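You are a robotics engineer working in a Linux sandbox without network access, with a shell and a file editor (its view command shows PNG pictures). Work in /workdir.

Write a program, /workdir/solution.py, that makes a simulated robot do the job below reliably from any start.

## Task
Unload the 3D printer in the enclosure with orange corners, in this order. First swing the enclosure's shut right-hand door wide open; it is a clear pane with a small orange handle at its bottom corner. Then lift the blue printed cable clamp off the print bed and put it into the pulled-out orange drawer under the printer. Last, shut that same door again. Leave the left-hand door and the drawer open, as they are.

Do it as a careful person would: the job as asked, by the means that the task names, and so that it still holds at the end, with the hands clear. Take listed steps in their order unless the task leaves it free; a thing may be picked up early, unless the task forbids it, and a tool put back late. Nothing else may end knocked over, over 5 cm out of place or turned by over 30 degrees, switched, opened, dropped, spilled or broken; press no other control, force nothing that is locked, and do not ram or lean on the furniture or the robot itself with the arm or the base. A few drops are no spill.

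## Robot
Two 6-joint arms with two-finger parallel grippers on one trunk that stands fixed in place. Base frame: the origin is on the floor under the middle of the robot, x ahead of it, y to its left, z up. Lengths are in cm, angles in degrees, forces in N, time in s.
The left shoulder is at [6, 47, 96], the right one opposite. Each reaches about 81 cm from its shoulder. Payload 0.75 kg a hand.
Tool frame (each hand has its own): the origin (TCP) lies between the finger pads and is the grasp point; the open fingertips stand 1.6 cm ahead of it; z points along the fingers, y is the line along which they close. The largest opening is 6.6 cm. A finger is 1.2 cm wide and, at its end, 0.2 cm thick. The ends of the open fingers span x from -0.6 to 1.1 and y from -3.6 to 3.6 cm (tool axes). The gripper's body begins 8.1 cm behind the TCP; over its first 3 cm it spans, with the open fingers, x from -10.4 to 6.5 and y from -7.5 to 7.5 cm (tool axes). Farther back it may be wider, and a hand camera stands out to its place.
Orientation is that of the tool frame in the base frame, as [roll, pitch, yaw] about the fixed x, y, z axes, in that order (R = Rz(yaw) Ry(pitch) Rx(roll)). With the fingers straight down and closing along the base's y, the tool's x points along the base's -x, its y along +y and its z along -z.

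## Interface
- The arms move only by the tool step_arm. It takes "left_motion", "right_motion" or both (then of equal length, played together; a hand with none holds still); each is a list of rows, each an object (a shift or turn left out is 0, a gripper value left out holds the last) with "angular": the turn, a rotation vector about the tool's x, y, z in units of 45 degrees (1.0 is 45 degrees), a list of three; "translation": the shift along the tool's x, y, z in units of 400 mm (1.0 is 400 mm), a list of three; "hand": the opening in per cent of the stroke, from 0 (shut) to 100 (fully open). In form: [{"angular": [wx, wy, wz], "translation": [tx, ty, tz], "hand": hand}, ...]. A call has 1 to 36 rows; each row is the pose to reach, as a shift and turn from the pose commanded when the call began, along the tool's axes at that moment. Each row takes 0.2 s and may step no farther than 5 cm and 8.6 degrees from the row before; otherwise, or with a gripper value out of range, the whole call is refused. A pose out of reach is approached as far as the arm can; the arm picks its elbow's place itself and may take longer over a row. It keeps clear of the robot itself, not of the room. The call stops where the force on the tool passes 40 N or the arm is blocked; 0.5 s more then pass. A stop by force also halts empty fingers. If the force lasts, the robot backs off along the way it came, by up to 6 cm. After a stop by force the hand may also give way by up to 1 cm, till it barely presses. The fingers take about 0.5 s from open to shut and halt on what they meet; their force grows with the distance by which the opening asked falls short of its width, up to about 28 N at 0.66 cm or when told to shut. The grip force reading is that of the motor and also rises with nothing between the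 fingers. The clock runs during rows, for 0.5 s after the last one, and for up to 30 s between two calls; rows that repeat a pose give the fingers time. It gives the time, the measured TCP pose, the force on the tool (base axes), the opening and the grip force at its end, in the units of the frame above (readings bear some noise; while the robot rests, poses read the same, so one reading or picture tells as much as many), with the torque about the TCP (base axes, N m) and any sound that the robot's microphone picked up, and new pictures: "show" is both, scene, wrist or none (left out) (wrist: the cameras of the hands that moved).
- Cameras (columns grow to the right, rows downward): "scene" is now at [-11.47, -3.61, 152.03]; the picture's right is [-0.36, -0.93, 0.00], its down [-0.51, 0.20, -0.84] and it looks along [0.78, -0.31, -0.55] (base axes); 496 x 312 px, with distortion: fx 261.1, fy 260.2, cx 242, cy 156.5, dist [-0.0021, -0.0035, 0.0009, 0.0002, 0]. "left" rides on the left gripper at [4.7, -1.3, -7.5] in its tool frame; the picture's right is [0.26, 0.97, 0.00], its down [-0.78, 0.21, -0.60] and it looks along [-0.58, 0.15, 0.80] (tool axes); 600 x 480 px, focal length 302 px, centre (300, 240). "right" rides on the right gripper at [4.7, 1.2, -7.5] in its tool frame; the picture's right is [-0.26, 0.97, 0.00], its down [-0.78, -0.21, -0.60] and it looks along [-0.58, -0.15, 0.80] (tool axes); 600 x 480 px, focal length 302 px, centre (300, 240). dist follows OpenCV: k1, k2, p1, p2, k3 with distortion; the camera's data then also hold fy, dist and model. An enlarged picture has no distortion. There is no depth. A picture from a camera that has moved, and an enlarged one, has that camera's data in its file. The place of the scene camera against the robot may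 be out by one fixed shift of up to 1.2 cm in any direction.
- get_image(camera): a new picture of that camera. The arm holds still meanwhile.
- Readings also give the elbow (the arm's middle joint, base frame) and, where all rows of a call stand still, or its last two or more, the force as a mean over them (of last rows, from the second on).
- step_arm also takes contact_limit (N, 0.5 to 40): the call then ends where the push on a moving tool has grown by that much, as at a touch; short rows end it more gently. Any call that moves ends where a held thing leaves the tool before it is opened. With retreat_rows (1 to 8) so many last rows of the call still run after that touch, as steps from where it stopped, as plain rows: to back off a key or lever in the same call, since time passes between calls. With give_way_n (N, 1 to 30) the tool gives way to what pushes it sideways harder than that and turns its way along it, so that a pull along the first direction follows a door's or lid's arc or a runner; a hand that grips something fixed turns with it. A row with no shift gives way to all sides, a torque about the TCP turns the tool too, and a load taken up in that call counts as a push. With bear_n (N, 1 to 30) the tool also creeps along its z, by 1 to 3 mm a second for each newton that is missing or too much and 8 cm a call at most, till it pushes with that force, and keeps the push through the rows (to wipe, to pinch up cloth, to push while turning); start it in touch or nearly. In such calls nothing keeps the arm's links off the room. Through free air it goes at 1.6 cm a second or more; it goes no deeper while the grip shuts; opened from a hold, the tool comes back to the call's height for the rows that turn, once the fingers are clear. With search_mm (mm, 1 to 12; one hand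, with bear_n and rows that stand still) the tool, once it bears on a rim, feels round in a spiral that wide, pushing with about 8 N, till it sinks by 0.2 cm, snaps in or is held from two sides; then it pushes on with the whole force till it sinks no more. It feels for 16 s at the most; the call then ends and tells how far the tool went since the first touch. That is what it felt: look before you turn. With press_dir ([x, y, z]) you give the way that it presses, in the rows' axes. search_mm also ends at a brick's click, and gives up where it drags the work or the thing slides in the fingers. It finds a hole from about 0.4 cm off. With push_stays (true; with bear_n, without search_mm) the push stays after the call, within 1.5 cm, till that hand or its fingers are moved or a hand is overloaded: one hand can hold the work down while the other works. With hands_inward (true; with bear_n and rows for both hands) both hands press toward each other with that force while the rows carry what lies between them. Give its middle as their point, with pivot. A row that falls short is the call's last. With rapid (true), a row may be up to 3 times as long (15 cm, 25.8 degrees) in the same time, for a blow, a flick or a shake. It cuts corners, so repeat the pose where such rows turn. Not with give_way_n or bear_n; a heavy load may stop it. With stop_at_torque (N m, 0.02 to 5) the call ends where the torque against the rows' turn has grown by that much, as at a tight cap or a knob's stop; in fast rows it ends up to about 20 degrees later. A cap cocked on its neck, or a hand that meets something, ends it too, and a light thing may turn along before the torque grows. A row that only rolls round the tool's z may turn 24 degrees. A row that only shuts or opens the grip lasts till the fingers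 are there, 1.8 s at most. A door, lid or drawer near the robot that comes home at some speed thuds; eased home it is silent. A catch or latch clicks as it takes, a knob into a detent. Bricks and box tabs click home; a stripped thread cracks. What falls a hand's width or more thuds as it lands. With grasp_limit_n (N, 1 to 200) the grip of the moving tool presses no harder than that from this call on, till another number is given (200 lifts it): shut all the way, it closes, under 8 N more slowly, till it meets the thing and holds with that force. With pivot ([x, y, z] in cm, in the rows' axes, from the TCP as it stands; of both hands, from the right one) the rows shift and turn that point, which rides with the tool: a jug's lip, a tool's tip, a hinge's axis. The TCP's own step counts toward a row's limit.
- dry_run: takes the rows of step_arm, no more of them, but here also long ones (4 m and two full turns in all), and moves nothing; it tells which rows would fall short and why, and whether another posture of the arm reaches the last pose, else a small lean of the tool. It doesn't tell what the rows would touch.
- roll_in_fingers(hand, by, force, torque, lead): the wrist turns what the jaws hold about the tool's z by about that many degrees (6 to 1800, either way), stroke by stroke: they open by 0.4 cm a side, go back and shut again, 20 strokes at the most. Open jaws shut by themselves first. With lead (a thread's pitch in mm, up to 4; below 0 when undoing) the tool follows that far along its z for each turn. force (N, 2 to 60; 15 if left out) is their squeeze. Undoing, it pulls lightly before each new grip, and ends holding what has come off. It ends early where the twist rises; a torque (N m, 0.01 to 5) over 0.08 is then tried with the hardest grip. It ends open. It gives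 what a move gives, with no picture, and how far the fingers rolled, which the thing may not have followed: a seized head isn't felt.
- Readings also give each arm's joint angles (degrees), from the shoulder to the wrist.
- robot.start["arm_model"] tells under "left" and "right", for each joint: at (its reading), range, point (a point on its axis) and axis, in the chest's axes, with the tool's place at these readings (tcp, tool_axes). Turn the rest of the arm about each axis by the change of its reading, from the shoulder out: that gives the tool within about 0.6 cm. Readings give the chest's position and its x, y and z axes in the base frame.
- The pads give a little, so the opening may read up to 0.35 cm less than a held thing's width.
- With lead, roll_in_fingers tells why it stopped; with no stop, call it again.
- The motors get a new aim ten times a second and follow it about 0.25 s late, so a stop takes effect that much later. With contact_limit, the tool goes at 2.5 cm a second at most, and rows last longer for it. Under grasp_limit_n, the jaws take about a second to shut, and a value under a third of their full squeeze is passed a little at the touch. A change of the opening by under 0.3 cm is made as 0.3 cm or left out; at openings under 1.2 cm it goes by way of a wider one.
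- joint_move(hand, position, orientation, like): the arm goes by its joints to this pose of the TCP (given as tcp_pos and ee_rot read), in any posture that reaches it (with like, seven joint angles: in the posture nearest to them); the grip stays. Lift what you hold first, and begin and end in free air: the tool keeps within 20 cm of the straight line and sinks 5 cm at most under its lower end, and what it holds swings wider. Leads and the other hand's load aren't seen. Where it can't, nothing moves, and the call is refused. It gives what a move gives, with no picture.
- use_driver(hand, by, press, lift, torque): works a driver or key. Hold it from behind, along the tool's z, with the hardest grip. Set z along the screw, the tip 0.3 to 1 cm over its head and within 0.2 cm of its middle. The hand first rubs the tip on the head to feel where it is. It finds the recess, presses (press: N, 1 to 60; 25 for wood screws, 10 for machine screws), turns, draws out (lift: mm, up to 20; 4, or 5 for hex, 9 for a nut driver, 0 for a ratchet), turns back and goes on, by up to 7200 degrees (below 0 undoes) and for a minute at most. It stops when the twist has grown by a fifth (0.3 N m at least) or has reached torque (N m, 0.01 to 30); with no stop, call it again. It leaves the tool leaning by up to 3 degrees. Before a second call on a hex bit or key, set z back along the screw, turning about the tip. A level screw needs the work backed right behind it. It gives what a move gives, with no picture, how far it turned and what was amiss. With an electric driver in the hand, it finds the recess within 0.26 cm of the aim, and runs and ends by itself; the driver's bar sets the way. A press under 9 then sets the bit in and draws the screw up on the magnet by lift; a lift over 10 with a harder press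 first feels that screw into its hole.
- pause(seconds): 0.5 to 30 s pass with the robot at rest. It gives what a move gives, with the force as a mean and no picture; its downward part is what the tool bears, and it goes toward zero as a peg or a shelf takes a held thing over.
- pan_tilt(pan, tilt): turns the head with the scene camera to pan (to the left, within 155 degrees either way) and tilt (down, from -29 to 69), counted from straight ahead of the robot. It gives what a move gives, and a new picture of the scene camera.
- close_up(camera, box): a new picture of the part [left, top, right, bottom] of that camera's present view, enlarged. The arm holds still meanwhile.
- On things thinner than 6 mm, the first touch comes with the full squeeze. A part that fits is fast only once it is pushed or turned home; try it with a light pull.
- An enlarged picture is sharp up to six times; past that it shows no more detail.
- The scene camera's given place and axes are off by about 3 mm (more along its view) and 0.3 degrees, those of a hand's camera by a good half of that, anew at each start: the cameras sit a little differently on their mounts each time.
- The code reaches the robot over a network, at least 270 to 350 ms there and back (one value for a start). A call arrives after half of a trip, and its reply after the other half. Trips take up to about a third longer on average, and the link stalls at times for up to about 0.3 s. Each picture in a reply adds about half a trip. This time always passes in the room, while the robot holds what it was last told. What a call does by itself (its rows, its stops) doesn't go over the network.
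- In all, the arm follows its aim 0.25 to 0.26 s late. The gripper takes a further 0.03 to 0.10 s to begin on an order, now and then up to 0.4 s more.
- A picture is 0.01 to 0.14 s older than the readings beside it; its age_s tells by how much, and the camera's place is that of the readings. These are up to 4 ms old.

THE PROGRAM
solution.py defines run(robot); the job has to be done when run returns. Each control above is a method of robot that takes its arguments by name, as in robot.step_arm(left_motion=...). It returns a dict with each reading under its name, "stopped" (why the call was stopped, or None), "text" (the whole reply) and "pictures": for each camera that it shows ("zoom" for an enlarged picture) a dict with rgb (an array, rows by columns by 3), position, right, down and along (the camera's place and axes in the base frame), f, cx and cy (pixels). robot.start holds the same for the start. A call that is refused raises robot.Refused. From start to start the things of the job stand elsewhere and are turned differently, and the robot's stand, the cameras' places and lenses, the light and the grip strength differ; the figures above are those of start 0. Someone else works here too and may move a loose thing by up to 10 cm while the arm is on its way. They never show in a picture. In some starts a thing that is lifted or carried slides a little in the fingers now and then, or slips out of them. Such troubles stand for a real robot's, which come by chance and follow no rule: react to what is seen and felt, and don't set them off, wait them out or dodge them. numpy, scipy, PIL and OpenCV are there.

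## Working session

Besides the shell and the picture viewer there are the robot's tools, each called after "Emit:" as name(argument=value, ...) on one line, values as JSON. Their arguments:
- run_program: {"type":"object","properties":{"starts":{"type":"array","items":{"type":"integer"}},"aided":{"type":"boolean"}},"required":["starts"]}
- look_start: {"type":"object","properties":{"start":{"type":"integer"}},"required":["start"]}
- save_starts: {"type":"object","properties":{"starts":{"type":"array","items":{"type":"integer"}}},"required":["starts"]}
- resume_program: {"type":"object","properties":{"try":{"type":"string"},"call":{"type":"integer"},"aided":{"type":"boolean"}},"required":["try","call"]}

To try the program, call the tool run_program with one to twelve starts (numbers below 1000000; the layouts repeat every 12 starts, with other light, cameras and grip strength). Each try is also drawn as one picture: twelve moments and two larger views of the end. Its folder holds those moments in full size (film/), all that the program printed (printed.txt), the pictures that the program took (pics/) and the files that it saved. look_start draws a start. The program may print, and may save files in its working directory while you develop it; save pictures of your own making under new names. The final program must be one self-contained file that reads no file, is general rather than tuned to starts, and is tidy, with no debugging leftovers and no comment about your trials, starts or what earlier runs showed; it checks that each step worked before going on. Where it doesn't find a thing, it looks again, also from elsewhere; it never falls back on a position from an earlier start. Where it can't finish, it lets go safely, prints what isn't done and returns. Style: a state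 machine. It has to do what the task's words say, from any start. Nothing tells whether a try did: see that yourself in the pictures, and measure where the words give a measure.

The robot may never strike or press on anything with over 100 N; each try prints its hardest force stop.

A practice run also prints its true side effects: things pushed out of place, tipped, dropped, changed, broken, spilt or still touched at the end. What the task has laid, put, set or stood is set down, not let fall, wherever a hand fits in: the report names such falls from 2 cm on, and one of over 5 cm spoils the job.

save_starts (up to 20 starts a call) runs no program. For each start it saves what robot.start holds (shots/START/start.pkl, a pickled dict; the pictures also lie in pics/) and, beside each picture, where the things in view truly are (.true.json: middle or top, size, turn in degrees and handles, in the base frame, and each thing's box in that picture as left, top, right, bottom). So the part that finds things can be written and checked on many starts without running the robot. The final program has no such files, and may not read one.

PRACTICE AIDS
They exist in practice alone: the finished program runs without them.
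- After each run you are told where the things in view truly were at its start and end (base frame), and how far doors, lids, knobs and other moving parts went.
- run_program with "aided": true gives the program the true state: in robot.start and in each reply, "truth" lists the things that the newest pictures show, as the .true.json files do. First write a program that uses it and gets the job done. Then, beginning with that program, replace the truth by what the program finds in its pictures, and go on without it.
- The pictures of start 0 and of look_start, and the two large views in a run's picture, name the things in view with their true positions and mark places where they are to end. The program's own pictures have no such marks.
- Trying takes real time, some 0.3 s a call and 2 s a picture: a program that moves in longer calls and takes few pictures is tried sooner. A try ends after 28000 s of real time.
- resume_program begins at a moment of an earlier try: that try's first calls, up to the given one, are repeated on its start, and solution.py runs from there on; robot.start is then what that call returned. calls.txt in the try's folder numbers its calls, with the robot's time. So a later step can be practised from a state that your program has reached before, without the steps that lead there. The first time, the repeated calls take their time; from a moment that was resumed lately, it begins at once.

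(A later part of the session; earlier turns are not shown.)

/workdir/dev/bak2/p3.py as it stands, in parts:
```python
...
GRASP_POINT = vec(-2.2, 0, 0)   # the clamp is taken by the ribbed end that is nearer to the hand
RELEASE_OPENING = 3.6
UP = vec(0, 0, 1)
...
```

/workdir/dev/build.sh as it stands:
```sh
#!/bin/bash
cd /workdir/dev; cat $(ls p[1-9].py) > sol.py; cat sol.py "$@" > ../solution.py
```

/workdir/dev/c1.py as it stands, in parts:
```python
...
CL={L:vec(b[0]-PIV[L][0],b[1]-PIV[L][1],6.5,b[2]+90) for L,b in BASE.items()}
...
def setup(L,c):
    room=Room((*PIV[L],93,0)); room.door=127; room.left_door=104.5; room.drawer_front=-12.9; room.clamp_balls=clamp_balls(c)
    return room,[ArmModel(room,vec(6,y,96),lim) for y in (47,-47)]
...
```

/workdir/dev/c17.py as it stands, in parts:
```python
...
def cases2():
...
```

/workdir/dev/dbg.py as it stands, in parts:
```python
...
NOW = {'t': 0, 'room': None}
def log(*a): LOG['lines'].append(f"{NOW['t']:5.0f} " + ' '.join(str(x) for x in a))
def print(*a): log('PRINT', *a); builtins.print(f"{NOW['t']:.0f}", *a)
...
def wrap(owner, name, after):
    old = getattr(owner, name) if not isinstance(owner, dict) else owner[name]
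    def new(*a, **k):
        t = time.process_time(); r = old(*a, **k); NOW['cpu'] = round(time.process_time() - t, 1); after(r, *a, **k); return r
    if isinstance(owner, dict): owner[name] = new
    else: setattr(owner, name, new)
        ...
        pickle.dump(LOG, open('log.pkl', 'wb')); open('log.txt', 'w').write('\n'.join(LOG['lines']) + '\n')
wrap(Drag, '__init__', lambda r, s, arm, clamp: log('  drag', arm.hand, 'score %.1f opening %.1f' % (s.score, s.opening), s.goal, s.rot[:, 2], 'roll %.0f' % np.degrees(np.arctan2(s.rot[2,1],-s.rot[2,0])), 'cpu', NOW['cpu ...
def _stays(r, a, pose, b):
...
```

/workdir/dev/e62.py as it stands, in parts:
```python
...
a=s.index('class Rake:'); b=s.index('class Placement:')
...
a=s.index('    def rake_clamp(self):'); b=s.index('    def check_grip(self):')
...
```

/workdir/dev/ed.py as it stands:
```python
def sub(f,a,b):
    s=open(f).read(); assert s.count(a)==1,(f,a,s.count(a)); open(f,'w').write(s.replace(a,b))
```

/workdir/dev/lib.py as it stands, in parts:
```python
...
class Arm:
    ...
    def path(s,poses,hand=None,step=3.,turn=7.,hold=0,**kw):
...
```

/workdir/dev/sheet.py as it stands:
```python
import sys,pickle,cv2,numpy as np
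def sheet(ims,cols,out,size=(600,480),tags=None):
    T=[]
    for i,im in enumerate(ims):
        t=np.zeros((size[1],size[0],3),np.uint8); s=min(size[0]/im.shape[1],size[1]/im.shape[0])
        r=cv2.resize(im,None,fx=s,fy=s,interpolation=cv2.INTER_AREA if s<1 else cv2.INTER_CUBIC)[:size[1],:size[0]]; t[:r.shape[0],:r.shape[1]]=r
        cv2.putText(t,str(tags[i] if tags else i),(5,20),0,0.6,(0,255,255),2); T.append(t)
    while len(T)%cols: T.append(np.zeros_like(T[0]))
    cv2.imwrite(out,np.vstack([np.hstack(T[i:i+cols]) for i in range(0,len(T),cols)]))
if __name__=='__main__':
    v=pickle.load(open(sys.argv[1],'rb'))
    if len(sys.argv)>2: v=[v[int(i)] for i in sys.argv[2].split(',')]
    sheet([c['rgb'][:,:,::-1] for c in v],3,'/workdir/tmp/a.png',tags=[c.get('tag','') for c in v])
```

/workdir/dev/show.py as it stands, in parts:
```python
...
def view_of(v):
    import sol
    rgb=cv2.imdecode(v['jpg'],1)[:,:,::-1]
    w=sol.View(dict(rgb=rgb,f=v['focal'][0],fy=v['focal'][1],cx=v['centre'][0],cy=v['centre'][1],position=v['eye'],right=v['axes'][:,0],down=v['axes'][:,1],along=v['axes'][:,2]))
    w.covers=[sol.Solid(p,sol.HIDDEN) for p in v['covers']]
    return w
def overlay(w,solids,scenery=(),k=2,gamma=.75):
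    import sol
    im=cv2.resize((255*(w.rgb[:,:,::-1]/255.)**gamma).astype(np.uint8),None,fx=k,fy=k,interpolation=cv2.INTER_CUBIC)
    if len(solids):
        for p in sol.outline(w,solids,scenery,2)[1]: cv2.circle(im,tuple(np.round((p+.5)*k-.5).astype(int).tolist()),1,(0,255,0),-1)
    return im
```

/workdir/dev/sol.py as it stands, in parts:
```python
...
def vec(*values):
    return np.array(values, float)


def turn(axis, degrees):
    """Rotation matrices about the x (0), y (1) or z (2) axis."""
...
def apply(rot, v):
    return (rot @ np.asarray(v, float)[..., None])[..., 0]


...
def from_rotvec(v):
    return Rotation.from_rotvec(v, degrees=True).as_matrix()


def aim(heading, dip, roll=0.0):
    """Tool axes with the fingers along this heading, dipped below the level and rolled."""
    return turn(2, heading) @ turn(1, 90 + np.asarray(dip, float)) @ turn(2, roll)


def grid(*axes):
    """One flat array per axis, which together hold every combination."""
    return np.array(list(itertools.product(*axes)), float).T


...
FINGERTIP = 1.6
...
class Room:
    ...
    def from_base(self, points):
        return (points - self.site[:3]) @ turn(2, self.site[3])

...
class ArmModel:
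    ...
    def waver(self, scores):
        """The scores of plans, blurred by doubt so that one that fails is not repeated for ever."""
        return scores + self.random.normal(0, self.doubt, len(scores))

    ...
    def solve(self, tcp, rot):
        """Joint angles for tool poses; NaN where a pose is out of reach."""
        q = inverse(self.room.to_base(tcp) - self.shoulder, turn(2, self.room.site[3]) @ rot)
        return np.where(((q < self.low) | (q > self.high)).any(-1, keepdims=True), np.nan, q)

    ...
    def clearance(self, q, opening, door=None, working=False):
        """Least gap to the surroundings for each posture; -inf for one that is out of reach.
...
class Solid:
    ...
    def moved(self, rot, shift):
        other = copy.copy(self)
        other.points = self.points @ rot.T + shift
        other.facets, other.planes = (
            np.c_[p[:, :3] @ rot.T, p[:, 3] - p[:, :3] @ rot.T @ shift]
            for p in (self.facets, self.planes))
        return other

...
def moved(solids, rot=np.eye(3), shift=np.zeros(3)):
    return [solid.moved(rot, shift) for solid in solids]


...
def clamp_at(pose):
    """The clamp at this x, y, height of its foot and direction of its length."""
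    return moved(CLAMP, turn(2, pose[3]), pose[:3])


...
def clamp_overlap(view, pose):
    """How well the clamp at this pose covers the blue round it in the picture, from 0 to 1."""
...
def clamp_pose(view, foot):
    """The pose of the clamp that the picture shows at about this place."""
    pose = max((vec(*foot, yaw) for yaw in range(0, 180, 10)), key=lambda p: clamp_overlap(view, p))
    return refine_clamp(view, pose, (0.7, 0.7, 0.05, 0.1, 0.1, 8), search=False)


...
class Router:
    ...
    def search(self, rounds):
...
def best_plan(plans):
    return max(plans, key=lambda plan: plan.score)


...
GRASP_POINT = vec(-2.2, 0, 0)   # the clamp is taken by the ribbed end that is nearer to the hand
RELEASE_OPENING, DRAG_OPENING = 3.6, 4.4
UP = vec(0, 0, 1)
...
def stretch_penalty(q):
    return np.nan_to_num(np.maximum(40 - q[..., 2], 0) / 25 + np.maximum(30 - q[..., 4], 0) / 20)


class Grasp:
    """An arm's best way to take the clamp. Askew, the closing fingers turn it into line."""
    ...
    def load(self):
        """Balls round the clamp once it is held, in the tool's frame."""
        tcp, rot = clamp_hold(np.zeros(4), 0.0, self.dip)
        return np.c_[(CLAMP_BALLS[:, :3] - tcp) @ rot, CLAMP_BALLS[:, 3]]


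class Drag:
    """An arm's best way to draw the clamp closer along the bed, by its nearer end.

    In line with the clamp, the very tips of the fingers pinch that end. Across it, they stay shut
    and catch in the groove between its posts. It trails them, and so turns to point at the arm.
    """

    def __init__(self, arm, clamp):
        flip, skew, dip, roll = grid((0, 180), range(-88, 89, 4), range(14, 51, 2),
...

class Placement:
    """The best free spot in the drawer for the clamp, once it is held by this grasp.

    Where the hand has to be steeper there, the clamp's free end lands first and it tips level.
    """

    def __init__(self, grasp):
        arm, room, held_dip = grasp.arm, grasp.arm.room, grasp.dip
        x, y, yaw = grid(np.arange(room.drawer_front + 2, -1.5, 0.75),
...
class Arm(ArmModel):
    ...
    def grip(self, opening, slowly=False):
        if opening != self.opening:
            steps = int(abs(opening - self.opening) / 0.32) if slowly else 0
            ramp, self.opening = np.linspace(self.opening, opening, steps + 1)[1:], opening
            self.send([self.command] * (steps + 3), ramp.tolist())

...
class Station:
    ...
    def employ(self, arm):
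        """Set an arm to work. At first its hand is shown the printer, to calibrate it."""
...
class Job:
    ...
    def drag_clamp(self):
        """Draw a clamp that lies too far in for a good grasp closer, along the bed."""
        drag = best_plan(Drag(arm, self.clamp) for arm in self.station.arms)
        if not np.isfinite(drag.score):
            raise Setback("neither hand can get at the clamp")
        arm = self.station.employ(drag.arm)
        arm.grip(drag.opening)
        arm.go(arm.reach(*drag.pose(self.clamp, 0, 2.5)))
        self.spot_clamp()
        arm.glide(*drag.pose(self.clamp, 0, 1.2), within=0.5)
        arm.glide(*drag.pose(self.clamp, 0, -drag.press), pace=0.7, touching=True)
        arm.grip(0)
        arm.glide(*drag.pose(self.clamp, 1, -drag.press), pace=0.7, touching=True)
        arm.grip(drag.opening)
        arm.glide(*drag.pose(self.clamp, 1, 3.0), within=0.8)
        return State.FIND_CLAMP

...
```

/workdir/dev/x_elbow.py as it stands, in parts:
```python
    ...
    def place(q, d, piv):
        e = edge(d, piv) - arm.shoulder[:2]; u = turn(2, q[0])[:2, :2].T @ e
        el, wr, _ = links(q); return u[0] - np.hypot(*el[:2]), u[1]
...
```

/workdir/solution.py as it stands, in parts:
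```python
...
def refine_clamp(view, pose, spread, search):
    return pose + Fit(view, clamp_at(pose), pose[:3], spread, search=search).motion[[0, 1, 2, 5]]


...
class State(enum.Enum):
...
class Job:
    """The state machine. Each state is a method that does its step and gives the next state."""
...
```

```bash
cd /workdir/runs; grep -v "fit \|setting\|sightings\|grasp" 064_start368/log.txt | cut -c1-190 | head -70; ls 064_start368/pics | tail -30; cat ../dev/show.py
```

```text
  204 == SURVEY 
  207   door 129.5 
  207 == FIND_CLAMP 
  207   clamp [22.48 29.83  6.5  10.  ] -> [22.2  29.98  6.5  12.8 ] overlap 0.58 -> 0.50 
  207 == PICK_CLAMP 
  207 == DRAG_CLAMP 
  207   post left -inf -inf 0.0 -1.0 -44.0 12.0 -30.0
  207   post right 0.22097444004485678 0.660588836669922 0.0 -1.0 20.0 22.0 30.0
  207   route 12 len 144 gap 2.3 cpu 2.6
  225   r p=[-7.65 15.83  9.67] miss=[ 0.35 -0.17 -0.33] e=95 up=1 trim=[-0.35  0.17  0.33] F=[ -7. -12.  -1.] w=6.56 
  225   calib site [ 44.34 -24.87  92.85   0.08] off [-0.02  0.21  0.09  0.3  -0.02 -0.93] mount [ 0.01 -0.02  0.06  0.01  0.   -0.01] chi 1.0
  227   grip 2.0 -> 2.02 
  227   route 11 len 80 gap 2.0 cpu 0.1
  232   r p=[19.6  27.45 10.77] miss=[ 0.09 -0.09 -0.81] e=25 up=1 trim=[-0.44  0.25  1.14] F=[-20. -21.  -3.] w=2.02 
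  232   clamp [22.2  29.98  6.5  12.8 ] -> [22.64 29.98  6.49 13.09] overlap 0.55 -> 0.64  TRUE clamp [23.6 29.7  7.5] yaw 186 tilt 0 door 129.5
  234   r p=[20.02 27.58  9.72] miss=[ 0.07  0.05 -0.56] e=21 up=1 trim=[-0.52  0.21  1.7 ] F=[-17. -17.  -2.] w=2.02 
  236   r p=[19.66 27.18 13.79] miss=[-0.29 -0.35  3.51] e=11 up=0 trim=[0. 0. 0.] F=[-5. -7.  1.] w=2.02 
  236 PRINT Setback in DRAG_CLAMP: the right arm has come to the end of its reach
  236 == RECOVER  TRUE clamp [23.6 29.7  7.5] yaw 186 tilt 0 door 129.5
  238   grip 3.5 -> 3.54 
  238   door 129.1  TRUE clamp [23.6 29.7  7.5] yaw 186 tilt 0 door 129.5
  238   route 23 len 207 gap 2.0 cpu 4.2
  256   r p=[-23.8  -21.98  18.35] miss=[-0.07  0.12 -0.82] e=117 up=0 trim=[ 0.07 -0.12  0.82] F=[ 8. -1.  6.] w=3.54 
  256   door 129.5  TRUE clamp [23.6 29.7  7.5] yaw 186 tilt 0 door 129.5
  256 == FIND_CLAMP  TRUE clamp [23.6 29.7  7.5] yaw 186 tilt 0 door 129.5
  256   clamp [22.43 29.83  6.5  10.  ] -> [22.31 29.69  6.5   7.45] overlap 0.57 -> 0.60  TRUE clamp [23.6 29.7  7.5] yaw 186 tilt 0 door 129.5
  256 == PICK_CLAMP  TRUE clamp [23.6 29.7  7.5] yaw 186 tilt 0 door 129.5
  256 == DRAG_CLAMP  TRUE clamp [23.6 29.7  7.5] yaw 186 tilt 0 door 129.5
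  256   post left -inf -inf 0.0 -1.0 -44.0 12.0 -30.0
  256   post right 0.6304589499497719 1.0199762344360352 0.0 -1.0 24.0 24.0 30.0
  261   grip 2.0 -> 2.02 
  261   route 18 len 216 gap 2.0 cpu 6.5
  283   r p=[19.55 27.17 10.99] miss=[ 0.31 -0.06 -0.53] e=21 up=1 trim=[-0.25 -0.06  1.35] F=[-0. -0.  4.] w=2.02 
  283   clamp [22.31 29.69  6.5   7.45] -> [22.54 29.59  6.64  6.32] overlap 0.62 -> 0.67  TRUE clamp [23.6 29.7  7.5] yaw 186 tilt 0 door 129.5
  286   r p=[19.61 27.2  10.22] miss=[ 0.02 -0.1  -0.19] e=22 up=1 trim=[-0.27  0.05  1.54] F=[1. 2. 5.] w=2.02 
  289   r p=[19.67 27.48  9.66] miss=[-0.05  0.05  1.01] e=24 up=0 trim=[-0.27  0.05  1.54] F=[12. 13. -1.] w=2.02 T
  290   grip 0 -> 0.0 
  298   r p=[15.42 23.52  9.1 ] miss=[-0.14  0.17  0.23] e=43 up=0 trim=[-0.27  0.05  1.54] F=[23. 22.  2.] w=0.0 T
  300   grip 2.0 -> 2.0 
  302   r p=[15.49 23.54 12.59] miss=[-0.07  0.19  0.12] e=33 up=1 trim=[-0.2  -0.14  1.42] F=[-23. -21.  -9.] w=2.0 
  302 == FIND_CLAMP  TRUE clamp [23.6 29.7  7.5] yaw 186 tilt 0 door 129.5
  302   route 18 len 225 gap 1.8 cpu 3.0
  319   r p=[-24.   -22.01  20.  ] miss=[-0.27  0.09  0.83] e=113 up=1 trim=[ 0.07 -0.23  0.6 ] F=[-9.  3. -9.] w=2.0 
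  319   clamp [22.46 29.83  6.5  10.  ] -> [22.32 29.68  6.5   7.48] overlap 0.58 -> 0.60  TRUE clamp [23.6 29.7  7.5] yaw 186 tilt 0 door 129.5
  319 == PICK_CLAMP  TRUE clamp [23.6 29.7  7.5] yaw 186 tilt 0 door 129.5
  319 == DRAG_CLAMP  TRUE clamp [23.6 29.7  7.5] yaw 186 tilt 0 door 129.5
  319   post left -inf -inf 0.0 -1.0 -44.0 12.0 -30.0
  319   post right 0.631006019498032 1.0196863174438477 0.0 -1.0 24.0 24.0 30.0
  319   grip 2.0 -> 2.0 
  319   route 18 len 254 gap 2.0 cpu 1.3
  338   r p=[19.38 27.09 10.83] miss=[ 0.14 -0.13 -0.69] e=26 up=1 trim=[-0.06 -0.09  1.36] F=[2. 5. 5.] w=2.0 
  338   clamp [22.32 29.68  6.5   7.48] -> [22.57 29.62  6.62  7.3 ] overlap 0.61 -> 0.67  TRUE clamp [23.6 29.7  7.5] yaw 186 tilt 0 door 129.5
  341   r p=[19.8  27.32 10.42] miss=[0.19 0.04 0.02] e=20 up=1 trim=[-0.22 -0.16  1.34] F=[-14. -17.  -2.] w=2.0 
  344   r p=[19.79 27.24  8.84] miss=[ 0.02 -0.18  0.2 ] e=26 up=0 trim=[-0.22 -0.16  1.34] F=[24. 25.  1.] w=2.0 T
  346   grip 0 -> 0.0 
  353   r p=[15.31 23.22  8.73] miss=[-0.25 -0.13 -0.12] e=45 up=0 trim=[-0.22 -0.16  1.34] F=[12. 12. -4.] w=0.0 T
  355   grip 2.0 -> 2.0 
  357   r p=[15.47 23.32 12.37] miss=[-0.08 -0.02 -0.08] e=35 up=1 trim=[-0.14 -0.13  1.42] F=[-17. -17.  -7.] w=2.0 
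  357 == FIND_CLAMP  TRUE clamp [23.8 29.7  7.5] yaw 188 tilt 0 door 129.5
  357   route 15 len 206 gap 1.8 cpu 2.3
  370   r p=[-23.83 -22.11  19.9 ] miss=[-0.1  -0.01  0.73] e=114 up=1 trim=[-0.03 -0.12  0.7 ] F=[-8. -1. -8.] w=2.0 
  370   clamp [22.88 29.85  6.5  10.  ] -> [22.51 29.83  6.5   9.13] overlap 0.64 -> 0.60  TRUE clamp [23.8 29.7  7.5] yaw 188 tilt 0 door 129.5
  370 == PICK_CLAMP  TRUE clamp [23.8 29.7  7.5] yaw 188 tilt 0 door 129.5
  370 == DRAG_CLAMP  TRUE clamp [23.8 29.7  7.5] yaw 188 tilt 0 door 129.5
  370 == GIVE_UP  TRUE clamp [23.8 29.7  7.5] yaw 188 tilt 0 door 129.5
  374   grip 3.5 -> 3.51 
  374 PRINT Not done: stowing the clamp, shutting the door
101_right.json
101_right.png
104_right.json
104_right.png
109_zoom.json
109_zoom.png
113_zoom.json
113_zoom.png
114_zoom.json
114_zoom.png
115_zoom.json
115_zoom.png
116_zoom.json
116_zoom.png
121_right.json
121_right.png
132_zoom.json
132_zoom.png
133_zoom.json
133_zoom.png
134_zoom.json
134_zoom.png
138_right.json
138_right.png
148_zoom.json
148_zoom.png
149_zoom.json
149_zoom.png
150_zoom.json
150_zoom.png
import sys,pickle,cv2,numpy as np,glob
from sheet import sheet
def load(run):
    run,_,st=str(run).partition(':')
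    return pickle.load(open(glob.glob(f'/workdir/runs/{int(run):03d}_start{st or "*"}/log.pkl')[0],'rb'))
if __name__=='__main__':
    V=load(sys.argv[1])['views']; idx=range(len(V))
    if len(sys.argv)>2: idx=[int(i) for i in sys.argv[2].split(',')]
    ims=[]
    for i in idx:
        v=V[i]; im=cv2.imdecode(v['jpg'],1); im=(255*(im/255.)**.75).astype(np.uint8)
        for p in v['outline']: cv2.circle(im,tuple(np.round(p).astype(int).tolist()),0,(0,255,0),-1)
        ims.append(im)
    n=len(ims); cols=2 if n<=4 else 3 if n<=9 else 4
    sheet(ims,cols,'/workdir/tmp/a.png',size=(600,480) if n<=6 else (450,360) if n<=9 else (400,300),tags=[f"{i} {V[i]['tag']}" for i in idx])
def view_of(v):
    import sol
    rgb=cv2.imdecode(v['jpg'],1)[:,:,::-1]
    w=sol.View(dict(rgb=rgb,f=v['focal'][0],fy=v['focal'][1],cx=v['centre'][0],cy=v['centre'][1],position=v['eye'],right=v['axes'][:,0],down=v['axes'][:,1],along=v['axes'][:,2]))
    w.covers=[sol.Solid(p,sol.HIDDEN) for p in v['covers']]
    return w
def overlay(w,solids,scenery=(),k=2,gamma=.75):
    import sol
    im=cv2.resize((255*(w.rgb[:,:,::-1]/255.)**gamma).astype(np.uint8),None,fx=k,fy=k,interpolation=cv2.INTER_CUBIC)
    if len(solids):
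        for p in sol.outline(w,solids,scenery,2)[1]: cv2.circle(im,tuple(np.round((p+.5)*k-.5).astype(int).tolist()),1,(0,255,0),-1)
    return im
```

```bash
cd /workdir/dev; grep -n "fit \|sightings" ../runs/064_start368/log.txt | head -12; cat > c21.py <<'E'
from show import *
import sol
V=load('64')['views']
true=sol.vec(23.6,29.7,6.5,6)
ims=[]
for i in (7,8,11,12):
    w=view_of(V[i]); print(i,V[i]['tag'],w.eye, sol.clamp_overlap(w,true))
    ims.append(overlay(w,sol.clamp_at(true),k=1))
sheet(ims,2,'/workdir/tmp/a.png',size=(600,480))
E
python c21.py
```

```text
2:  204   fit 0 [-0.13 -0.06 -0.25 -0.   -0.01 -0.06] 55 0.64
4:  207   fit 2 [-0.16 -0.08 -0.06  0.01 -0.06  0.04] 140 0.75
8:  207   fit 6 [ 0.   -0.    0.01  0.    0.    0.4 ] 31 0.63
11:  207   sightings 7 [array([22.48, 29.83,  6.5 ])]
12:  207   fit 8 [-0.28  0.15 -0.    0.   -0.    2.8 ] 26 0.23
23:  225   fit 10 [-0.41 -0.37  0.48  0.83 -0.32 -0.46] 111 0.81
28:  232   fit 11 [0. 0. 0. 0. 0. 0.] 0 0.0
29:  232   fit 12 [0. 0. 0. 0. 0. 0.] 0 0.0
30:  232   fit 13 [ 0.44  0.   -0.    0.    0.    0.29] 29 0.4
38:  238   fit 15 [-0.   -0.01  0.01  0.   -0.    0.42] 22 0.45
43:  256   fit 17 [ 0.   -0.    0.01  0.    0.    0.4 ] 32 0.65
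46:  256   sightings 18 [array([22.43, 29.83,  6.5 ])]
7 search [-56.85204475  23.02218412  56.87716108] 0.48084015
8 fit [-56.81488784  26.74805089  56.88020672] 0.67048174
11 fit [10.7918494  25.94642565 10.48696143] 0.5010969
12 fit [10.7918494  25.94642565 10.48696143] 0.5010969
```

View /workdir/tmp/a.png

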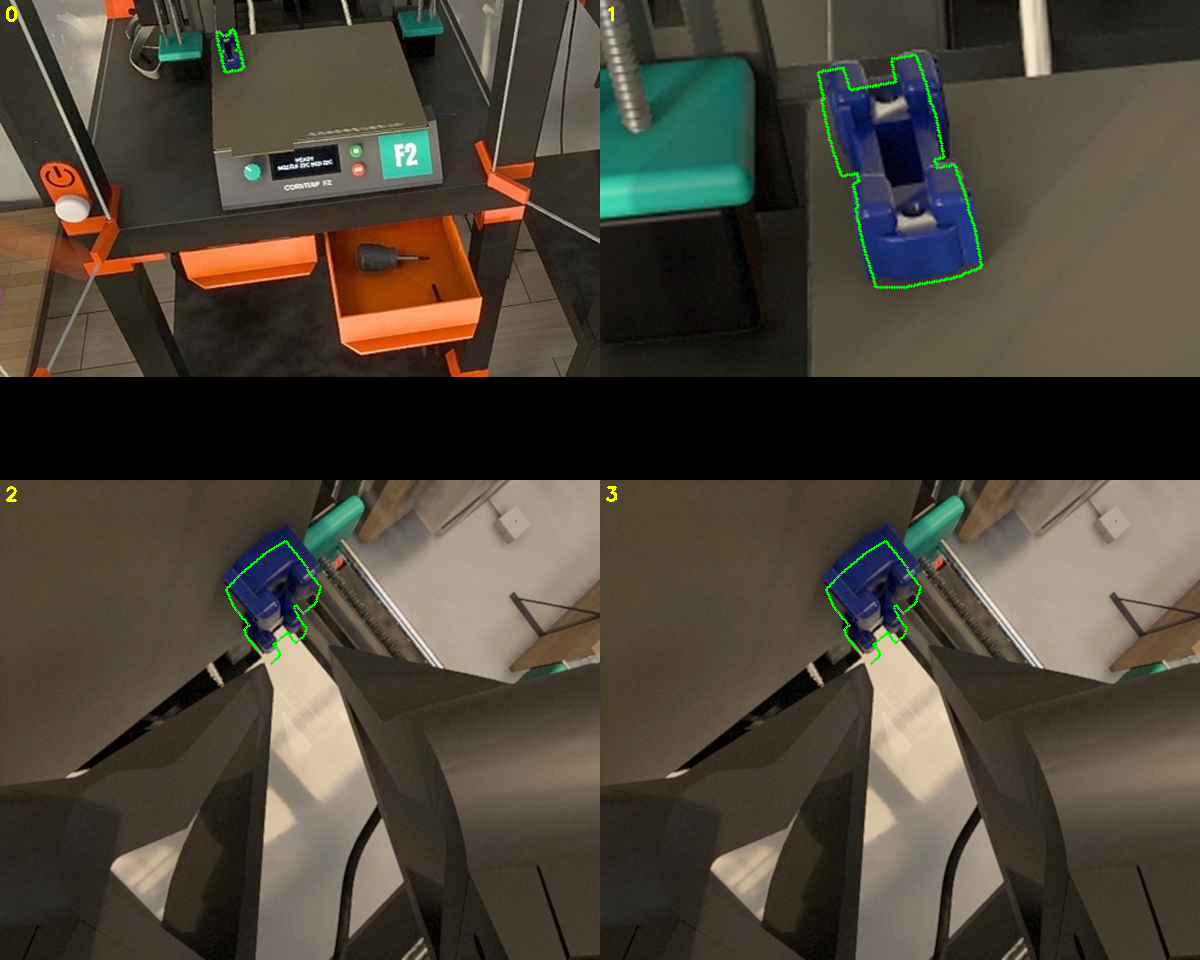

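```bash
cd /workdir/dev; cat >> x_post.py <<'E'
def clamp_pose(view, foot):
    pose = max((vec(*foot + vec(x, 0, 0), yaw) for x in (-1, -.5, 0, .5, 1) for yaw in range(0, 180, 10)), key=lambda p: clamp_overlap(view, p))
    return refine_clamp(view, pose, (0.7, 0.7, 0.05, 0.1, 0.1, 8), search=False)
E
./build.sh dbg.py x_resume.py x_post.py; python -c "import ast;ast.parse(open('../solution.py').read())"
```

```text
(no output)
```

Emit:
resume_program(try="061_start368", call=65, aided=true)

```text
start 368: the program ran to its end; ended at 408 s after 71 calls; force stops 0; side effects: none; picture: runs/065_start368/film.png
truly, at the start (base frame, cm): orange enclosure right door middle [44.4, -13.9, 114.6], turned to 0.0 degrees (shut 0.0, open 130.0); blue cable clamp middle [58.7, -0.5, 100.5], turned 58.0 degrees; orange tool drawer middle [40.3, -12.4, 84.0], slid to 13.0 (shut 0.0, open 16.0); orange enclosure left door middle [34.1, 22.4, 114.6], turned to 105.0 degrees (shut 0.0, open 130.0); orange enclosure printer start key middle [48.6, -8.8, 97.4], slid to -0.0 (shut 0.0, open 0.2); orange enclosure power button middle [44.0, 22.7, 97.9], slid to -0.0 (shut 0.0, open 0.3); hex key middle [36.0, -12.2, 83.3], turned -86.0 degrees; stubby screwdriver middle [42.5, -12.2, 84.7], turned -95.0 degrees; black enclosure left door middle [39.3, -56.1, 123.0], turned to 99.0 degrees (shut 0.0, open 130.0); orange enclosure printer dial middle [47.7, 3.4, 96.9], turned to -50.0 degrees (shut -50.0, open 50.0); textured steel sheet middle [60.2, -5.1, 99.5], turned -90.0 degrees; orange enclosure print bed middle [61.0, -5.1, 98.9], slid to -15.0 (shut -15.0, open 5.0); black enclosure power button middle [48.6, -55.0, 102.6], slid to -0.0 (shut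 0.0, open 0.3); pink nozzle label middle [51.4, -52.4, 136.6], turned -90.0 degrees; filament feed tube middle [70.3, -20.2, 129.8]; orange enclosure print head middle [70.8, -12.8, 125.2], slid to 7.8 (shut -11.0, open 11.0)
truly, at the end (base frame, cm): orange enclosure right door middle [44.4, -13.9, 114.6], turned to 0.0 degrees (shut 0.0, open 130.0); blue cable clamp middle [37.8, -12.8, 84.3], turned 17.0 degrees; orange tool drawer middle [40.0, -12.4, 84.0], slid to 13.36 (shut 0.0, open 16.0); black enclosure left door middle [39.3, -56.1, 123.0], turned to 99.0 degrees (shut 0.0, open 130.0); orange enclosure left door middle [34.1, 22.4, 114.6], turned to 105.0 degrees (shut 0.0, open 130.0); black enclosure power button middle [48.6, -55.0, 102.6], slid to -0.0 (shut 0.0, open 0.3); orange enclosure power button middle [44.0, 22.7, 97.9], slid to -0.0 (shut 0.0, open 0.3); black enclosure printer dial middle [51.8, -74.8, 101.4], turned to -50.0 degrees (shut -50.0, open 50.0); print spatula middle [52.3, -51.1, 85.2], turned -90.0 degrees
truly, parts that move: orange enclosure right door turns from 0 (shut) to 130 (open) degrees: 0 at the start, 0 to 130 on the way, 0 at the end; orange tool drawer slides from 0 (shut) to 160 (open) mm: 130 at the start, 130 to 133.6 on the way, 133.6 at the end; orange enclosure left door turns from 0 (shut) to 130 (open) degrees: 105 at the start, 105 to 105 on the way, 105 at the end; orange enclosure printer start key slides from 0 (shut) to 2 (open) mm: -0 at the start, -0 to -0 on the way, -0 at the end; orange enclosure power button slides from 0 (shut) to 3 (open) mm: -0 at the start, -0 to -0 on the way, -0 at the end; black enclosure left door turns from 0 (shut) to 130 (open) degrees: 99 at the start, 99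 to 99 on the way, 99 at the end; orange enclosure printer dial turns from -50 (shut) to 50 (open) degrees: -50 at the start, -50 to -50 on the way, -50 at the end; orange enclosure print bed slides from -150 (shut) to 50 (open) mm: -150 at the start, -150 to -149.9 on the way, -149.9 at the end
407 Done: the clamp is in the drawer and the door is shut.
```

```bash
cd /workdir/runs; grep -v "fit \|setting\|sightings\|grasp\|route\|post left\|door " 065_start368/log.txt | cut -c1-150 | head -50; grep " clamp \[.*->" 065_start368/log.txt | cut -c1-170
```

```text
  204 == SURVEY 
  207 == FIND_CLAMP 
  207   clamp [23.54 29.8   6.5  10.  ] -> [23.58 29.81  6.5   7.88] overlap 0.65 -> 0.69 
  207 == PICK_CLAMP 
  207 == DRAG_CLAMP 
  207   post right -1.67360470213359 -0.057922744750976474 0.0 -1.0 28.0 18.0 30.0
  225   r p=[-7.64 15.83  9.67] miss=[ 0.36 -0.17 -0.33] e=95 up=1 trim=[-0.36  0.17  0.33] F=[ -7. -12.  -1.] w=6.56 
  225   calib site [ 44.36 -24.87  92.87   0.07] off [-0.01  0.22  0.1   0.2  -0.04 -0.86] mount [ 0.01 -0.02  0.06  0.01  0.   -0.01] chi 1.0
  227   grip 2.0 -> 2.02 
  232   r p=[20.83 27.52 10.93] miss=[ 0.08  0.07 -0.57] e=25 up=1 trim=[-0.44  0.1   0.9 ] F=[-15. -14.   0.] w=2.02 
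  236   r p=[20.4  27.63 10.  ] miss=[0.12 0.06 0.06] e=31 up=0 trim=[-0.56  0.04  0.87] F=[26. 25.  1.] w=2.02 
  238   r p=[20.09 27.68  8.5 ] miss=[-0.19  0.11  0.36] e=36 up=0 trim=[-0.56  0.04  0.87] F=[22. 25. -0.] w=2.02 T
  240   grip 0 -> 0.73 
  247   r p=[16.51 23.36  8.99] miss=[-0.19 -0.04  0.6 ] e=51 up=0 trim=[-0.56  0.04  0.87] F=[ 6.  6. -4.] w=0.73 T
  249   grip 2.0 -> 2.05 
  251   r p=[16.72 23.37 12.03] miss=[ 0.02 -0.03  0.04] e=43 up=1 trim=[-0.59  0.07  0.83] F=[-22. -19.  -6.] w=2.05 
  267   r p=[-24.04 -22.05  20.33] miss=[-0.29  0.05  1.18] e=113 up=0 trim=[-0.29  0.03 -0.35] F=[-1.  2. -6.] w=2.05 
  267   place [ -6.32  12.    -9.9  -72.  ] dip 56 tilt 18 cpu 4.1
  275   grip 5.3 -> 5.24 
  289   r p=[15.6  24.2  11.75] miss=[ 0.31 -0.04 -1.14] e=31 up=1 trim=[-0.6   0.07  0.78] F=[-6. -8. -0.] w=5.24 
  291   r p=[16.02 24.89 10.19] miss=[-0.08 -0.05  0.01] e=27 up=1 trim=[-0.52  0.12  0.76] F=[-20. -20.  -4.] w=5.24 
  294   r p=[16.8  25.54  8.04] miss=[-0.11  0.13 -0.07] e=23 up=1 trim=[-0.52  0.12  0.76] F=[4. 4. 5.] w=5.24 T
  297   grip 2.6 -> 2.65 
  298   grip 0 -> 2.4 
  298   sticks False 0.68 0.75 0.64 0.56 0.49 23
  302   r p=[15.07 24.55 12.5 ] miss=[-0.14  0.15 -0.15] e=27 up=0 trim=[-0.37 -0.01  0.81] F=[23. 23.  4.] w=2.4 
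  310   r p=[-6.84 13.45  0.89] miss=[ 0.05 -0.3   0.39] e=55 up=1 trim=[-0.42  0.29  0.42] F=[ 1. -2.  4.] w=2.4 
  310   calib site [ 44.66 -24.54  93.08   0.29] off [-0.17  0.21 -0.22  0.52 -1.02 -1.73] mount [-0.07 -0.04  0.04  0.02 -0.05 -0.04] chi 5.8
  312   r p=[-6.85 13.76  0.55] miss=[0.05 0.01 0.05] e=53 up=1 trim=[-0.46  0.27  0.36] F=[-12. -22.  -3.] w=2.4 
  314   r p=[-7.14 13.9  -5.2 ] miss=[-0.25  0.14 -0.2 ] e=59 up=1 trim=[-0.46  0.27  0.36] F=[1. 3. 6.] w=2.4 T
  317   r p=[-7.06 14.36 -7.73] miss=[ 0.01  0.08 -0.03] e=58 up=1 trim=[-0.46  0.27  0.36] F=[ -9. -19.   5.] w=2.4 T MOVED hex key [ 36.  -12.2  83.
  319   grip 3.2 -> 3.21  MOVED orange tool drawer 13.0 -> 13.36 MOVED stubby screwdriver [ 42.5 -12.2  84.7] -> [ 42.2 -12.2  84.7] MOVED hex key [ 3
  322   r p=[-7.09 14.49 -0.93] miss=[-0.03  0.2   0.28] e=52 up=0 trim=[-0.42  0.08  0.29] F=[ 1.  1. -8.] w=3.21 
  330   r p=[-24.26 -22.28  19.45] miss=[-0.12  0.06  0.52] e=114 up=1 trim=[-0.3   0.03 -0.23] F=[-4.  3. -6.] w=3.21 
  330   swing right [[-45.0, 27.0, 0.0, 6.0], [0.0, 27.0, 0.0, 6.0]] 0.16 cpu 0.9
  334   grip 6.6 -> 6.59 
  340   r p=[-20.31 -16.91   5.85] miss=[ 0.06 -0.12 -0.15] e=165 up=0 trim=[-0.35  0.15 -0.08] F=[-0. 11.  2.] w=6.59 
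  345   r p=[-15.74 -12.99   6.24] miss=[ 0.   -0.01  0.24] e=158 up=1 trim=[-0.35  0.16 -0.32] F=[-10.  -8.  -1.] w=6.59 
  347   grip 2.8 -> 2.86 
  359   r p=[-16.8   11.68   5.34] miss=[-0.09 -0.02 -0.66] e=91 up=1 trim=[-0.35  0.16 -0.32] F=[ -4. -15.   1.] w=2.81 T
  361   grip 6.6 -> 6.59 
  364   r p=[-21.57  15.12   5.22] miss=[ 0.11  0.05 -0.78] e=83 up=1 trim=[-0.47  0.1   0.45] F=[  1. -16.   0.] w=6.59 
  365   r p=[-21.89  15.     5.99] miss=[-0.21 -0.07 -0.01] e=83 up=0 trim=[-0.3   0.14  0.45] F=[ 3. 18. -4.] w=6.59 
  365   swing right [[-15.0, 15.0, -90.0, 4.0], [0.0, 15.0, -90.0, 4.0]] 2.38 cpu 0.2
  368   grip 0.0 -> 0.0 
  378   r p=[-19.29   6.33   4.76] miss=[0.11 0.01 0.35] e=156 up=1 trim=[-0.42  0.14  0.1 ] F=[-5. -8.  0.] w=0.0 
  380   r p=[-17.76   8.67   4.43] miss=[0.09 0.02 0.01] e=152 up=1 trim=[-0.51  0.12  0.09] F=[-5. -7.  1.] w=0.0 
  387   r p=[-4.41 18.83  4.05] miss=[-0.1  -0.07 -0.36] e=102 up=1 trim=[-0.51  0.12  0.09] F=[ -5. -13.   4.] w=0.0 T
  391   r p=[-2.34 19.2   3.95] miss=[-0.36 -0.02 -0.47] e=95 up=1 trim=[-0.51  0.12  0.09] F=[-10. -16.   4.] w=0.0 T
  393   r p=[-2.31 19.21  4.02] miss=[-0.66 -0.04 -0.39] e=94 up=1 trim=[-0.51  0.12  0.09] F=[-14. -12.  -1.] w=0.0 T4.0
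  207   clamp [23.54 29.8   6.5  10.  ] -> [23.58 29.81  6.5   7.88] overlap 0.65 -> 0.69 
  232   clamp [23.58 29.81  6.5   7.88] -> [23.12 29.89  6.23  7.08] overlap 0.48 -> 0.73  TRUE clamp [23.6 29.7  7.5] yaw 186 tilt 0 door 129.5
  267   clamp [19.05 26.57  6.5  30.  ] -> [19.27 26.58  6.5  27.74] overlap 0.80 -> 0.85  TRUE clamp [19.4 26.5  7.5] yaw 206 tilt 0 door 129.5
  289   clamp [19.27 26.58  6.5  27.74] -> [19.18 26.64  6.28 26.65] overlap 0.61 -> 0.75  TRUE clamp [19.4 26.5  7.5] yaw 206 tilt 0 door 129.5
  291   clamp [19.18 26.64  6.28 26.65] -> [19.23 26.66  6.26 26.62] overlap 0.71 -> 0.71  TRUE clamp [19.4 26.5  7.5] yaw 206 tilt 0 door 129.5
  330   clamp [ -6.44  11.59  -9.9  110.  ] -> [ -6.59  11.57  -9.9  110.05] overlap 0.77 -> 0.76  TRUE clamp [-6.6 11.8 -8.7] yaw 107 tilt 4 door 129.5
```

```bash
cd /workdir/dev; cat > c22.py <<'E'
from show import *
import sol,re,os,time
from sol import *
from c1 import CL
from multiprocessing import Pool
np.set_printoptions(precision=2,suppress=True,linewidth=200)
def a(view,foot): return clamp_pose(view,foot)
def b(view,foot):
    pose=max((vec(*foot+vec(x,0,0),yaw) for x in (-1,-.5,0,.5,1) for yaw in range(0,180,10)),key=lambda p:clamp_overlap(view,p))
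    return refine_clamp(view,pose,(0.7,0.7,0.05,0.1,0.1,8),search=False)
def c(view,foot):
    pose=max((vec(*foot,yaw) for yaw in range(0,180,10)),key=lambda p:clamp_overlap(view,p))
    return max((refine_clamp(view,pose+vec(x,0,0,0),(0.7,0.7,0.05,0.1,0.1,8),search=False) for x in (-1,0,1)),key=lambda p:clamp_overlap(view,p))
def one(d):
    try: L=pickle.load(open(d+'/log.pkl','rb'))
    except Exception: return []
    out=[]; lines=L['lines']; st=int(d.split('start')[1]); first=True
    for k,l in enumerate(lines):
        m=re.search(r'sightings (\d+) \[array\(\[(.*?)\]',l)
        if not m or 'fit' not in lines[k+1]: continue
        foot=vec(*map(float,m[2].split(','))); f=re.search(r'fit (\d+) \[(.*?)\]',lines[k+1]); mo=vec(*map(float,f[2].split()))
        t=re.search(r'TRUE clamp \[(.*?)\] yaw (\S+) tilt (\S+)',lines[k+2])
        if t: true=vec(*map(float,t[1].split()[:2]),6.5,float(t[2]))
        elif first and int(d.split('/')[-1][:3]) in (35,43,45,59,60,61): true=CL[st%12]
        else: continue
        first=False
        if foot[2]!=6.5 or np.linalg.norm((true-vec(*foot,0))[:2])>2: continue
        v=view_of(L['views'][int(f[1])]); rot=from_rotvec(mo[3:]); v=v.moved(rot,foot-rot@foot+mo[:3])
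        row=[]
        for fn in (a,b,c):
            t0=time.time(); p=fn(v,foot); row.append([p[0]-true[0],p[1]-true[1],(p[3]-true[3]+90)%180-90,clamp_overlap(v,p),time.time()-t0])
        out.append(row)
    return out
if __name__=='__main__':
    D=sorted(d for d in glob.glob('/workdir/runs/0[3-6]*') if int(d.split('/')[-1][:3])>=35)
    R=np.array(sum(Pool(2).map(one,D),[])); print(R.shape)
    for k in range(3):
        r=R[:,k]; print('mean',r.mean(0),'sd',r.std(0),'max',np.abs(r).max(0),'n>0.7',(np.abs(r[:,0])>.7).sum(),'yaw>6',(np.abs(r[:,2])>6).sum())
E
./build.sh; time python c22.py
```

```text
(148, 3, 5)
mean [-0.05  0.05 -0.56  0.87  0.08] sd [0.28 0.07 1.19 0.08 0.01] max [1.28 0.31 6.57 0.95 0.16] n>0.7 7 yaw>6 1
mean [ 0.02  0.06 -0.5   0.88  0.15] sd [0.13 0.07 1.27 0.07 0.01] max [1.07 0.31 6.19 0.95 0.2 ] n>0.7 1 yaw>6 1
mean [ 0.02  0.06 -0.56  0.88  0.2 ] sd [0.1  0.07 1.28 0.07 0.01] max [0.4  0.31 6.57 0.95 0.25] n>0.7 0 yaw>6 1
real	0m36.814s
user	1m4.328s
sys	0m0.692s
```

```bash
cd /workdir/dev; cat > /tmp/edit1.py <<'E'
import sys; sys.path.append('/workdir/dev')
from ed import sub
sub('p2.py','''    """The pose of the clamp that the picture shows at about this place."""
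    pose = max((vec(*foot, yaw) for yaw in range(0, 180, 10)), key=lambda p: clamp_overlap(view, p))
    return refine_clamp(view, pose, (0.7, 0.7, 0.05, 0.1, 0.1, 8), search=False)
''','''    """The pose of the clamp that shows at about this place; one of its ends may lie in shade."""
    def overlap(pose):
        return clamp_overlap(view, pose)
    guess = max((vec(*foot, yaw) for yaw in range(0, 180, 10)), key=overlap)
    return max((refine_clamp(view, guess + vec(x, 0, 0, 0), (0.7, 0.7, 0.05, 0.1, 0.1, 8), False)
                for x in (-1, 0, 1)), key=overlap)
''')
s=open('p3.py').read()
i,j=s.index('class Drag:'),s.index('class Placement:')
s=s[:i]+'''Catch = collections.namedtuple("Catch", "point opening press merit suits")
CATCHES = (  # the fingertips pinch the clamp's end, stay shut in its groove, or pinch one post
    Catch(vec(-2.4, 0, 0.9), 4.4, 0.3, 0.5, lambda skew, dip, roll: (skew <= 28) & (roll <= 15)),
    Catch(vec(-2.4, 0, 1.4), 0.0, 2.0, 0.0, lambda skew, dip, roll: skew + dip > 62),
    Catch(vec(-2.3, 0.88, 1.1), 2.0, 0.6, -0.5, lambda skew, dip, roll: skew <= 44))


class Drag:
    """An arm's best way to draw the clamp closer along the bed, with this catch on its nearer end.

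    The clamp trails the fingers, and so turns to point at the arm.
    """

    def __init__(self, arm, clamp, catch):
        ways = grid((0, 180), range(-88, 89, 4), range(14, 51, 2), range(-30, 31, 15))
        self.way = flip, skew, dip, roll = ways[:, catch.suits(*np.abs(ways[1:]))]
        homeward = (arm.room.from_base(arm.shoulder) - clamp[:3]) * vec(1, 1, 0)
        self.arm, self.catch, self.yaw = arm, catch, clamp[3]
        self.homeward = homeward / np.linalg.norm(homeward)
        self.goal = np.clip((clamp[:3] + 8.5 * self.homeward)[:2], (7, 10), (26, 29))
        stages = [self.pose(clamp, *stage) for stage in ((0, 2.5), (0, 0), (0.5, 0), (1, 0))]
        q = np.array([arm.solve(*pose) for pose in stages])
        gaps = arm.clearance(q, catch.opening, working=True).min(0)
        scores = arm.waver(np.minimum(gaps, 1.8) + np.minimum(gaps, 0.6) + catch.merit
                           + (dip - np.abs(roll)) / 60 - stretch_penalty(q[1]))
        scores[gaps < -0.2] = -np.inf
        self.score, self.way = scores.max(), self.way[:, scores.argmax()]

    def pose(self, clamp, drawn, lift=0.0):
        """The tool's pose at this share of the stroke; the lower finger is outside the clamp."""
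        flip, skew, dip, roll = self.way
        side = np.where(roll + skew / 100 > 0, -1, 1)
        point = self.catch.point * (vec(1, 0, 0) + np.multiply.outer(side, vec(0, 1, 0)))
        start = clamp[:3] + apply(turn(2, clamp[3] + flip), point)
        tip = start + drawn * (vec(*self.goal, clamp[2]) - start)
        tip += (self.catch.point[2] + lift) * UP + 0.3 * max(lift, 0) * self.homeward
        rot = aim(self.yaw + flip + skew, dip + 12 * drawn, roll)
        return tip - apply(rot, vec(1.1, 0, FINGERTIP)), rot


'''+s[j:]
s=s.replace('RELEASE_OPENING, DRAG_OPENING = 3.6, 4.4','RELEASE_OPENING = 3.6')
open('p3.py','w').write(s)
sub('p6.py','''        drag = best_plan(Drag(arm, self.clamp) for arm in self.station.arms)
''','''        drag = best_plan(Drag(arm, self.clamp, catch)
                         for arm in self.station.arms for catch in CATCHES)
''')
sub('p6.py','''        arm = self.station.employ(drag.arm)
        arm.grip(drag.opening)
''','''        arm, catch = self.station.employ(drag.arm), drag.catch
        arm.grip(catch.opening)
''')
s=open('p6.py').read(); s=s.replace('drag.press','catch.press').replace('drag.opening','catch.opening'); open('p6.py','w').write(s)
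s=open('dbg.py').read()
i=s.index("wrap(Drag,"); j=s.index('\n',i)
s=s[:i]+"wrap(Drag, '__init__', lambda r, s, arm, clamp, catch: log('  drag', arm.hand, 'score %.1f opening %.1f' % (s.score, catch.opening), s.goal, s.way, 'cpu', NOW['cpu']) if np.isfinite(s.score) else 0)"+s[j:]
open('dbg.py','w').write(s)
E
python /tmp/edit1.py; ./build.sh; awk 'length>100' sol.py
cat > c23.py <<'E'
from c17 import *
import importlib.util,subprocess,time
open('/tmp/old_sol.py','w').write(''.join(open(f'bak4/p{k}.py').read() for k in range(1,7)))
spec=importlib.util.spec_from_file_location('old','/tmp/old_sol.py'); old=importlib.util.module_from_spec(spec); spec.loader.exec_module(old)
def three(x):
    L,c=x; room,arms=setup(L,c)
    if np.isfinite(best_plan(Grasp(a,c) for a in arms).score): return None
    o=best_plan(old.Drag(a,c) for a in arms); t=time.time(); n=best_plan(Drag(a,c,k) for a in arms for k in CATCHES)
    return L,c,o.score,o.opening,n.score,n.catch.opening,n.arm.shoulder[1],n.way,time.time()-t
if __name__=='__main__':
    R=[r for r in Pool(2).map(three,cases2()) if r]
    import collections
    print(len(R),collections.Counter((r[3] if np.isfinite(r[2]) else None,r[5] if np.isfinite(r[4]) else None) for r in R),max(r[-1] for r in R))
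    for r in R:
        if not np.isfinite(r[4]) or r[5]==2: print(r[0],r[1],'old %.1f %.1f new %.1f %.1f'%r[2:6],r[6],r[7])
E
python c23.py
```

```text
74 Counter({(4.4, 4.4): 25, (0.0, 0.0): 22, (None, 2.0): 8, (None, 0.0): 6, (None, 4.4): 6, (None, None): 4, (4.4, 0.0): 3}) 0.47844886779785156
0 [ 16.8  22.    6.5 -15. ] old -inf 0.0 new -0.8 2.0 47.0 [  0.  -4.  22. -15.]
0 [ 17.7  24.8   6.5 -15. ] old -inf 0.0 new -0.8 2.0 47.0 [  0.   4.  18. -30.]
0 [ 17.7  24.3   6.5 -15. ] old -inf 0.0 new -0.8 2.0 47.0 [  0.   4.  20. -30.]
2 [15.7 27.2  6.5 -4. ] old -inf 0.0 new -0.1 2.0 -47.0 [ 0. 44. 22. 30.]
2 [ 18.4  27.3   6.5 -18. ] old -inf 0.0 new -inf 4.4 47.0 [  0. -28.  14. -15.]
2 [17.4 23.5  6.5 -4. ] old -inf 0.0 new 0.6 2.0 -47.0 [ 0. 32. 24. 30.]
5 [ 17.   26.5   6.5 -19. ] old -inf 0.0 new -inf 4.4 47.0 [  0. -28.  14. -15.]
5 [ 15.9  28.9   6.5 -19. ] old -inf 0.0 new -inf 4.4 47.0 [  0. -28.  14. -15.]
6 [19.2 22.3  6.5 24. ] old -inf 0.0 new -0.9 2.0 47.0 [  0. -16.  18. -30.]
8 [ 25.2  25.6   6.5 178. ] old -inf 0.0 new -0.4 2.0 -47.0 [180.  24.  20.  30.]
8 [23.6 29.7  6.5  6. ] old -inf 0.0 new -1.0 2.0 -47.0 [ 0. 28. 20. 30.]
2 [ 16.7  28.4   6.5 162.9] old -inf 0.0 new -inf 4.4 47.0 [  0. -28.  14. -15.]
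```

```bash
cd /workdir/dev; cat > x_drag.py <<'E'

_grid = grid
def grid(*axes):
    if len(axes) == 4 and axes[1] == range(-88, 89, 4): axes = (axes[0], axes[1], range(18, 27, 2), axes[3])
    return _grid(*axes)
_pick = Job.pick_clamp
def _first(self):
    global CATCHES
    if self.visits[State.DRAG_CLAMP]: return _pick(self)
    k = {28: 2, 24: 1, 22: 0, 13: 1, 16: 2, 21: 0}; k = k[min(k, key=lambda y: abs(y - self.clamp[1]))]
    CATCHES = tuple(c._replace(merit=5.0) if i == k else c for i, c in enumerate(CATCHES))
    return State.DRAG_CLAMP
Job.pick_clamp = _first
E
./build.sh dbg.py x_drag.py; python -c "import ast;ast.parse(open('../solution.py').read())"; python -c "print([(s,s%12) for s in range(384,396)])"
```

```text
[(384, 0), (385, 1), (386, 2), (387, 3), (388, 4), (389, 5), (390, 6), (391, 7), (392, 8), (393, 9), (394, 10), (395, 11)]
```

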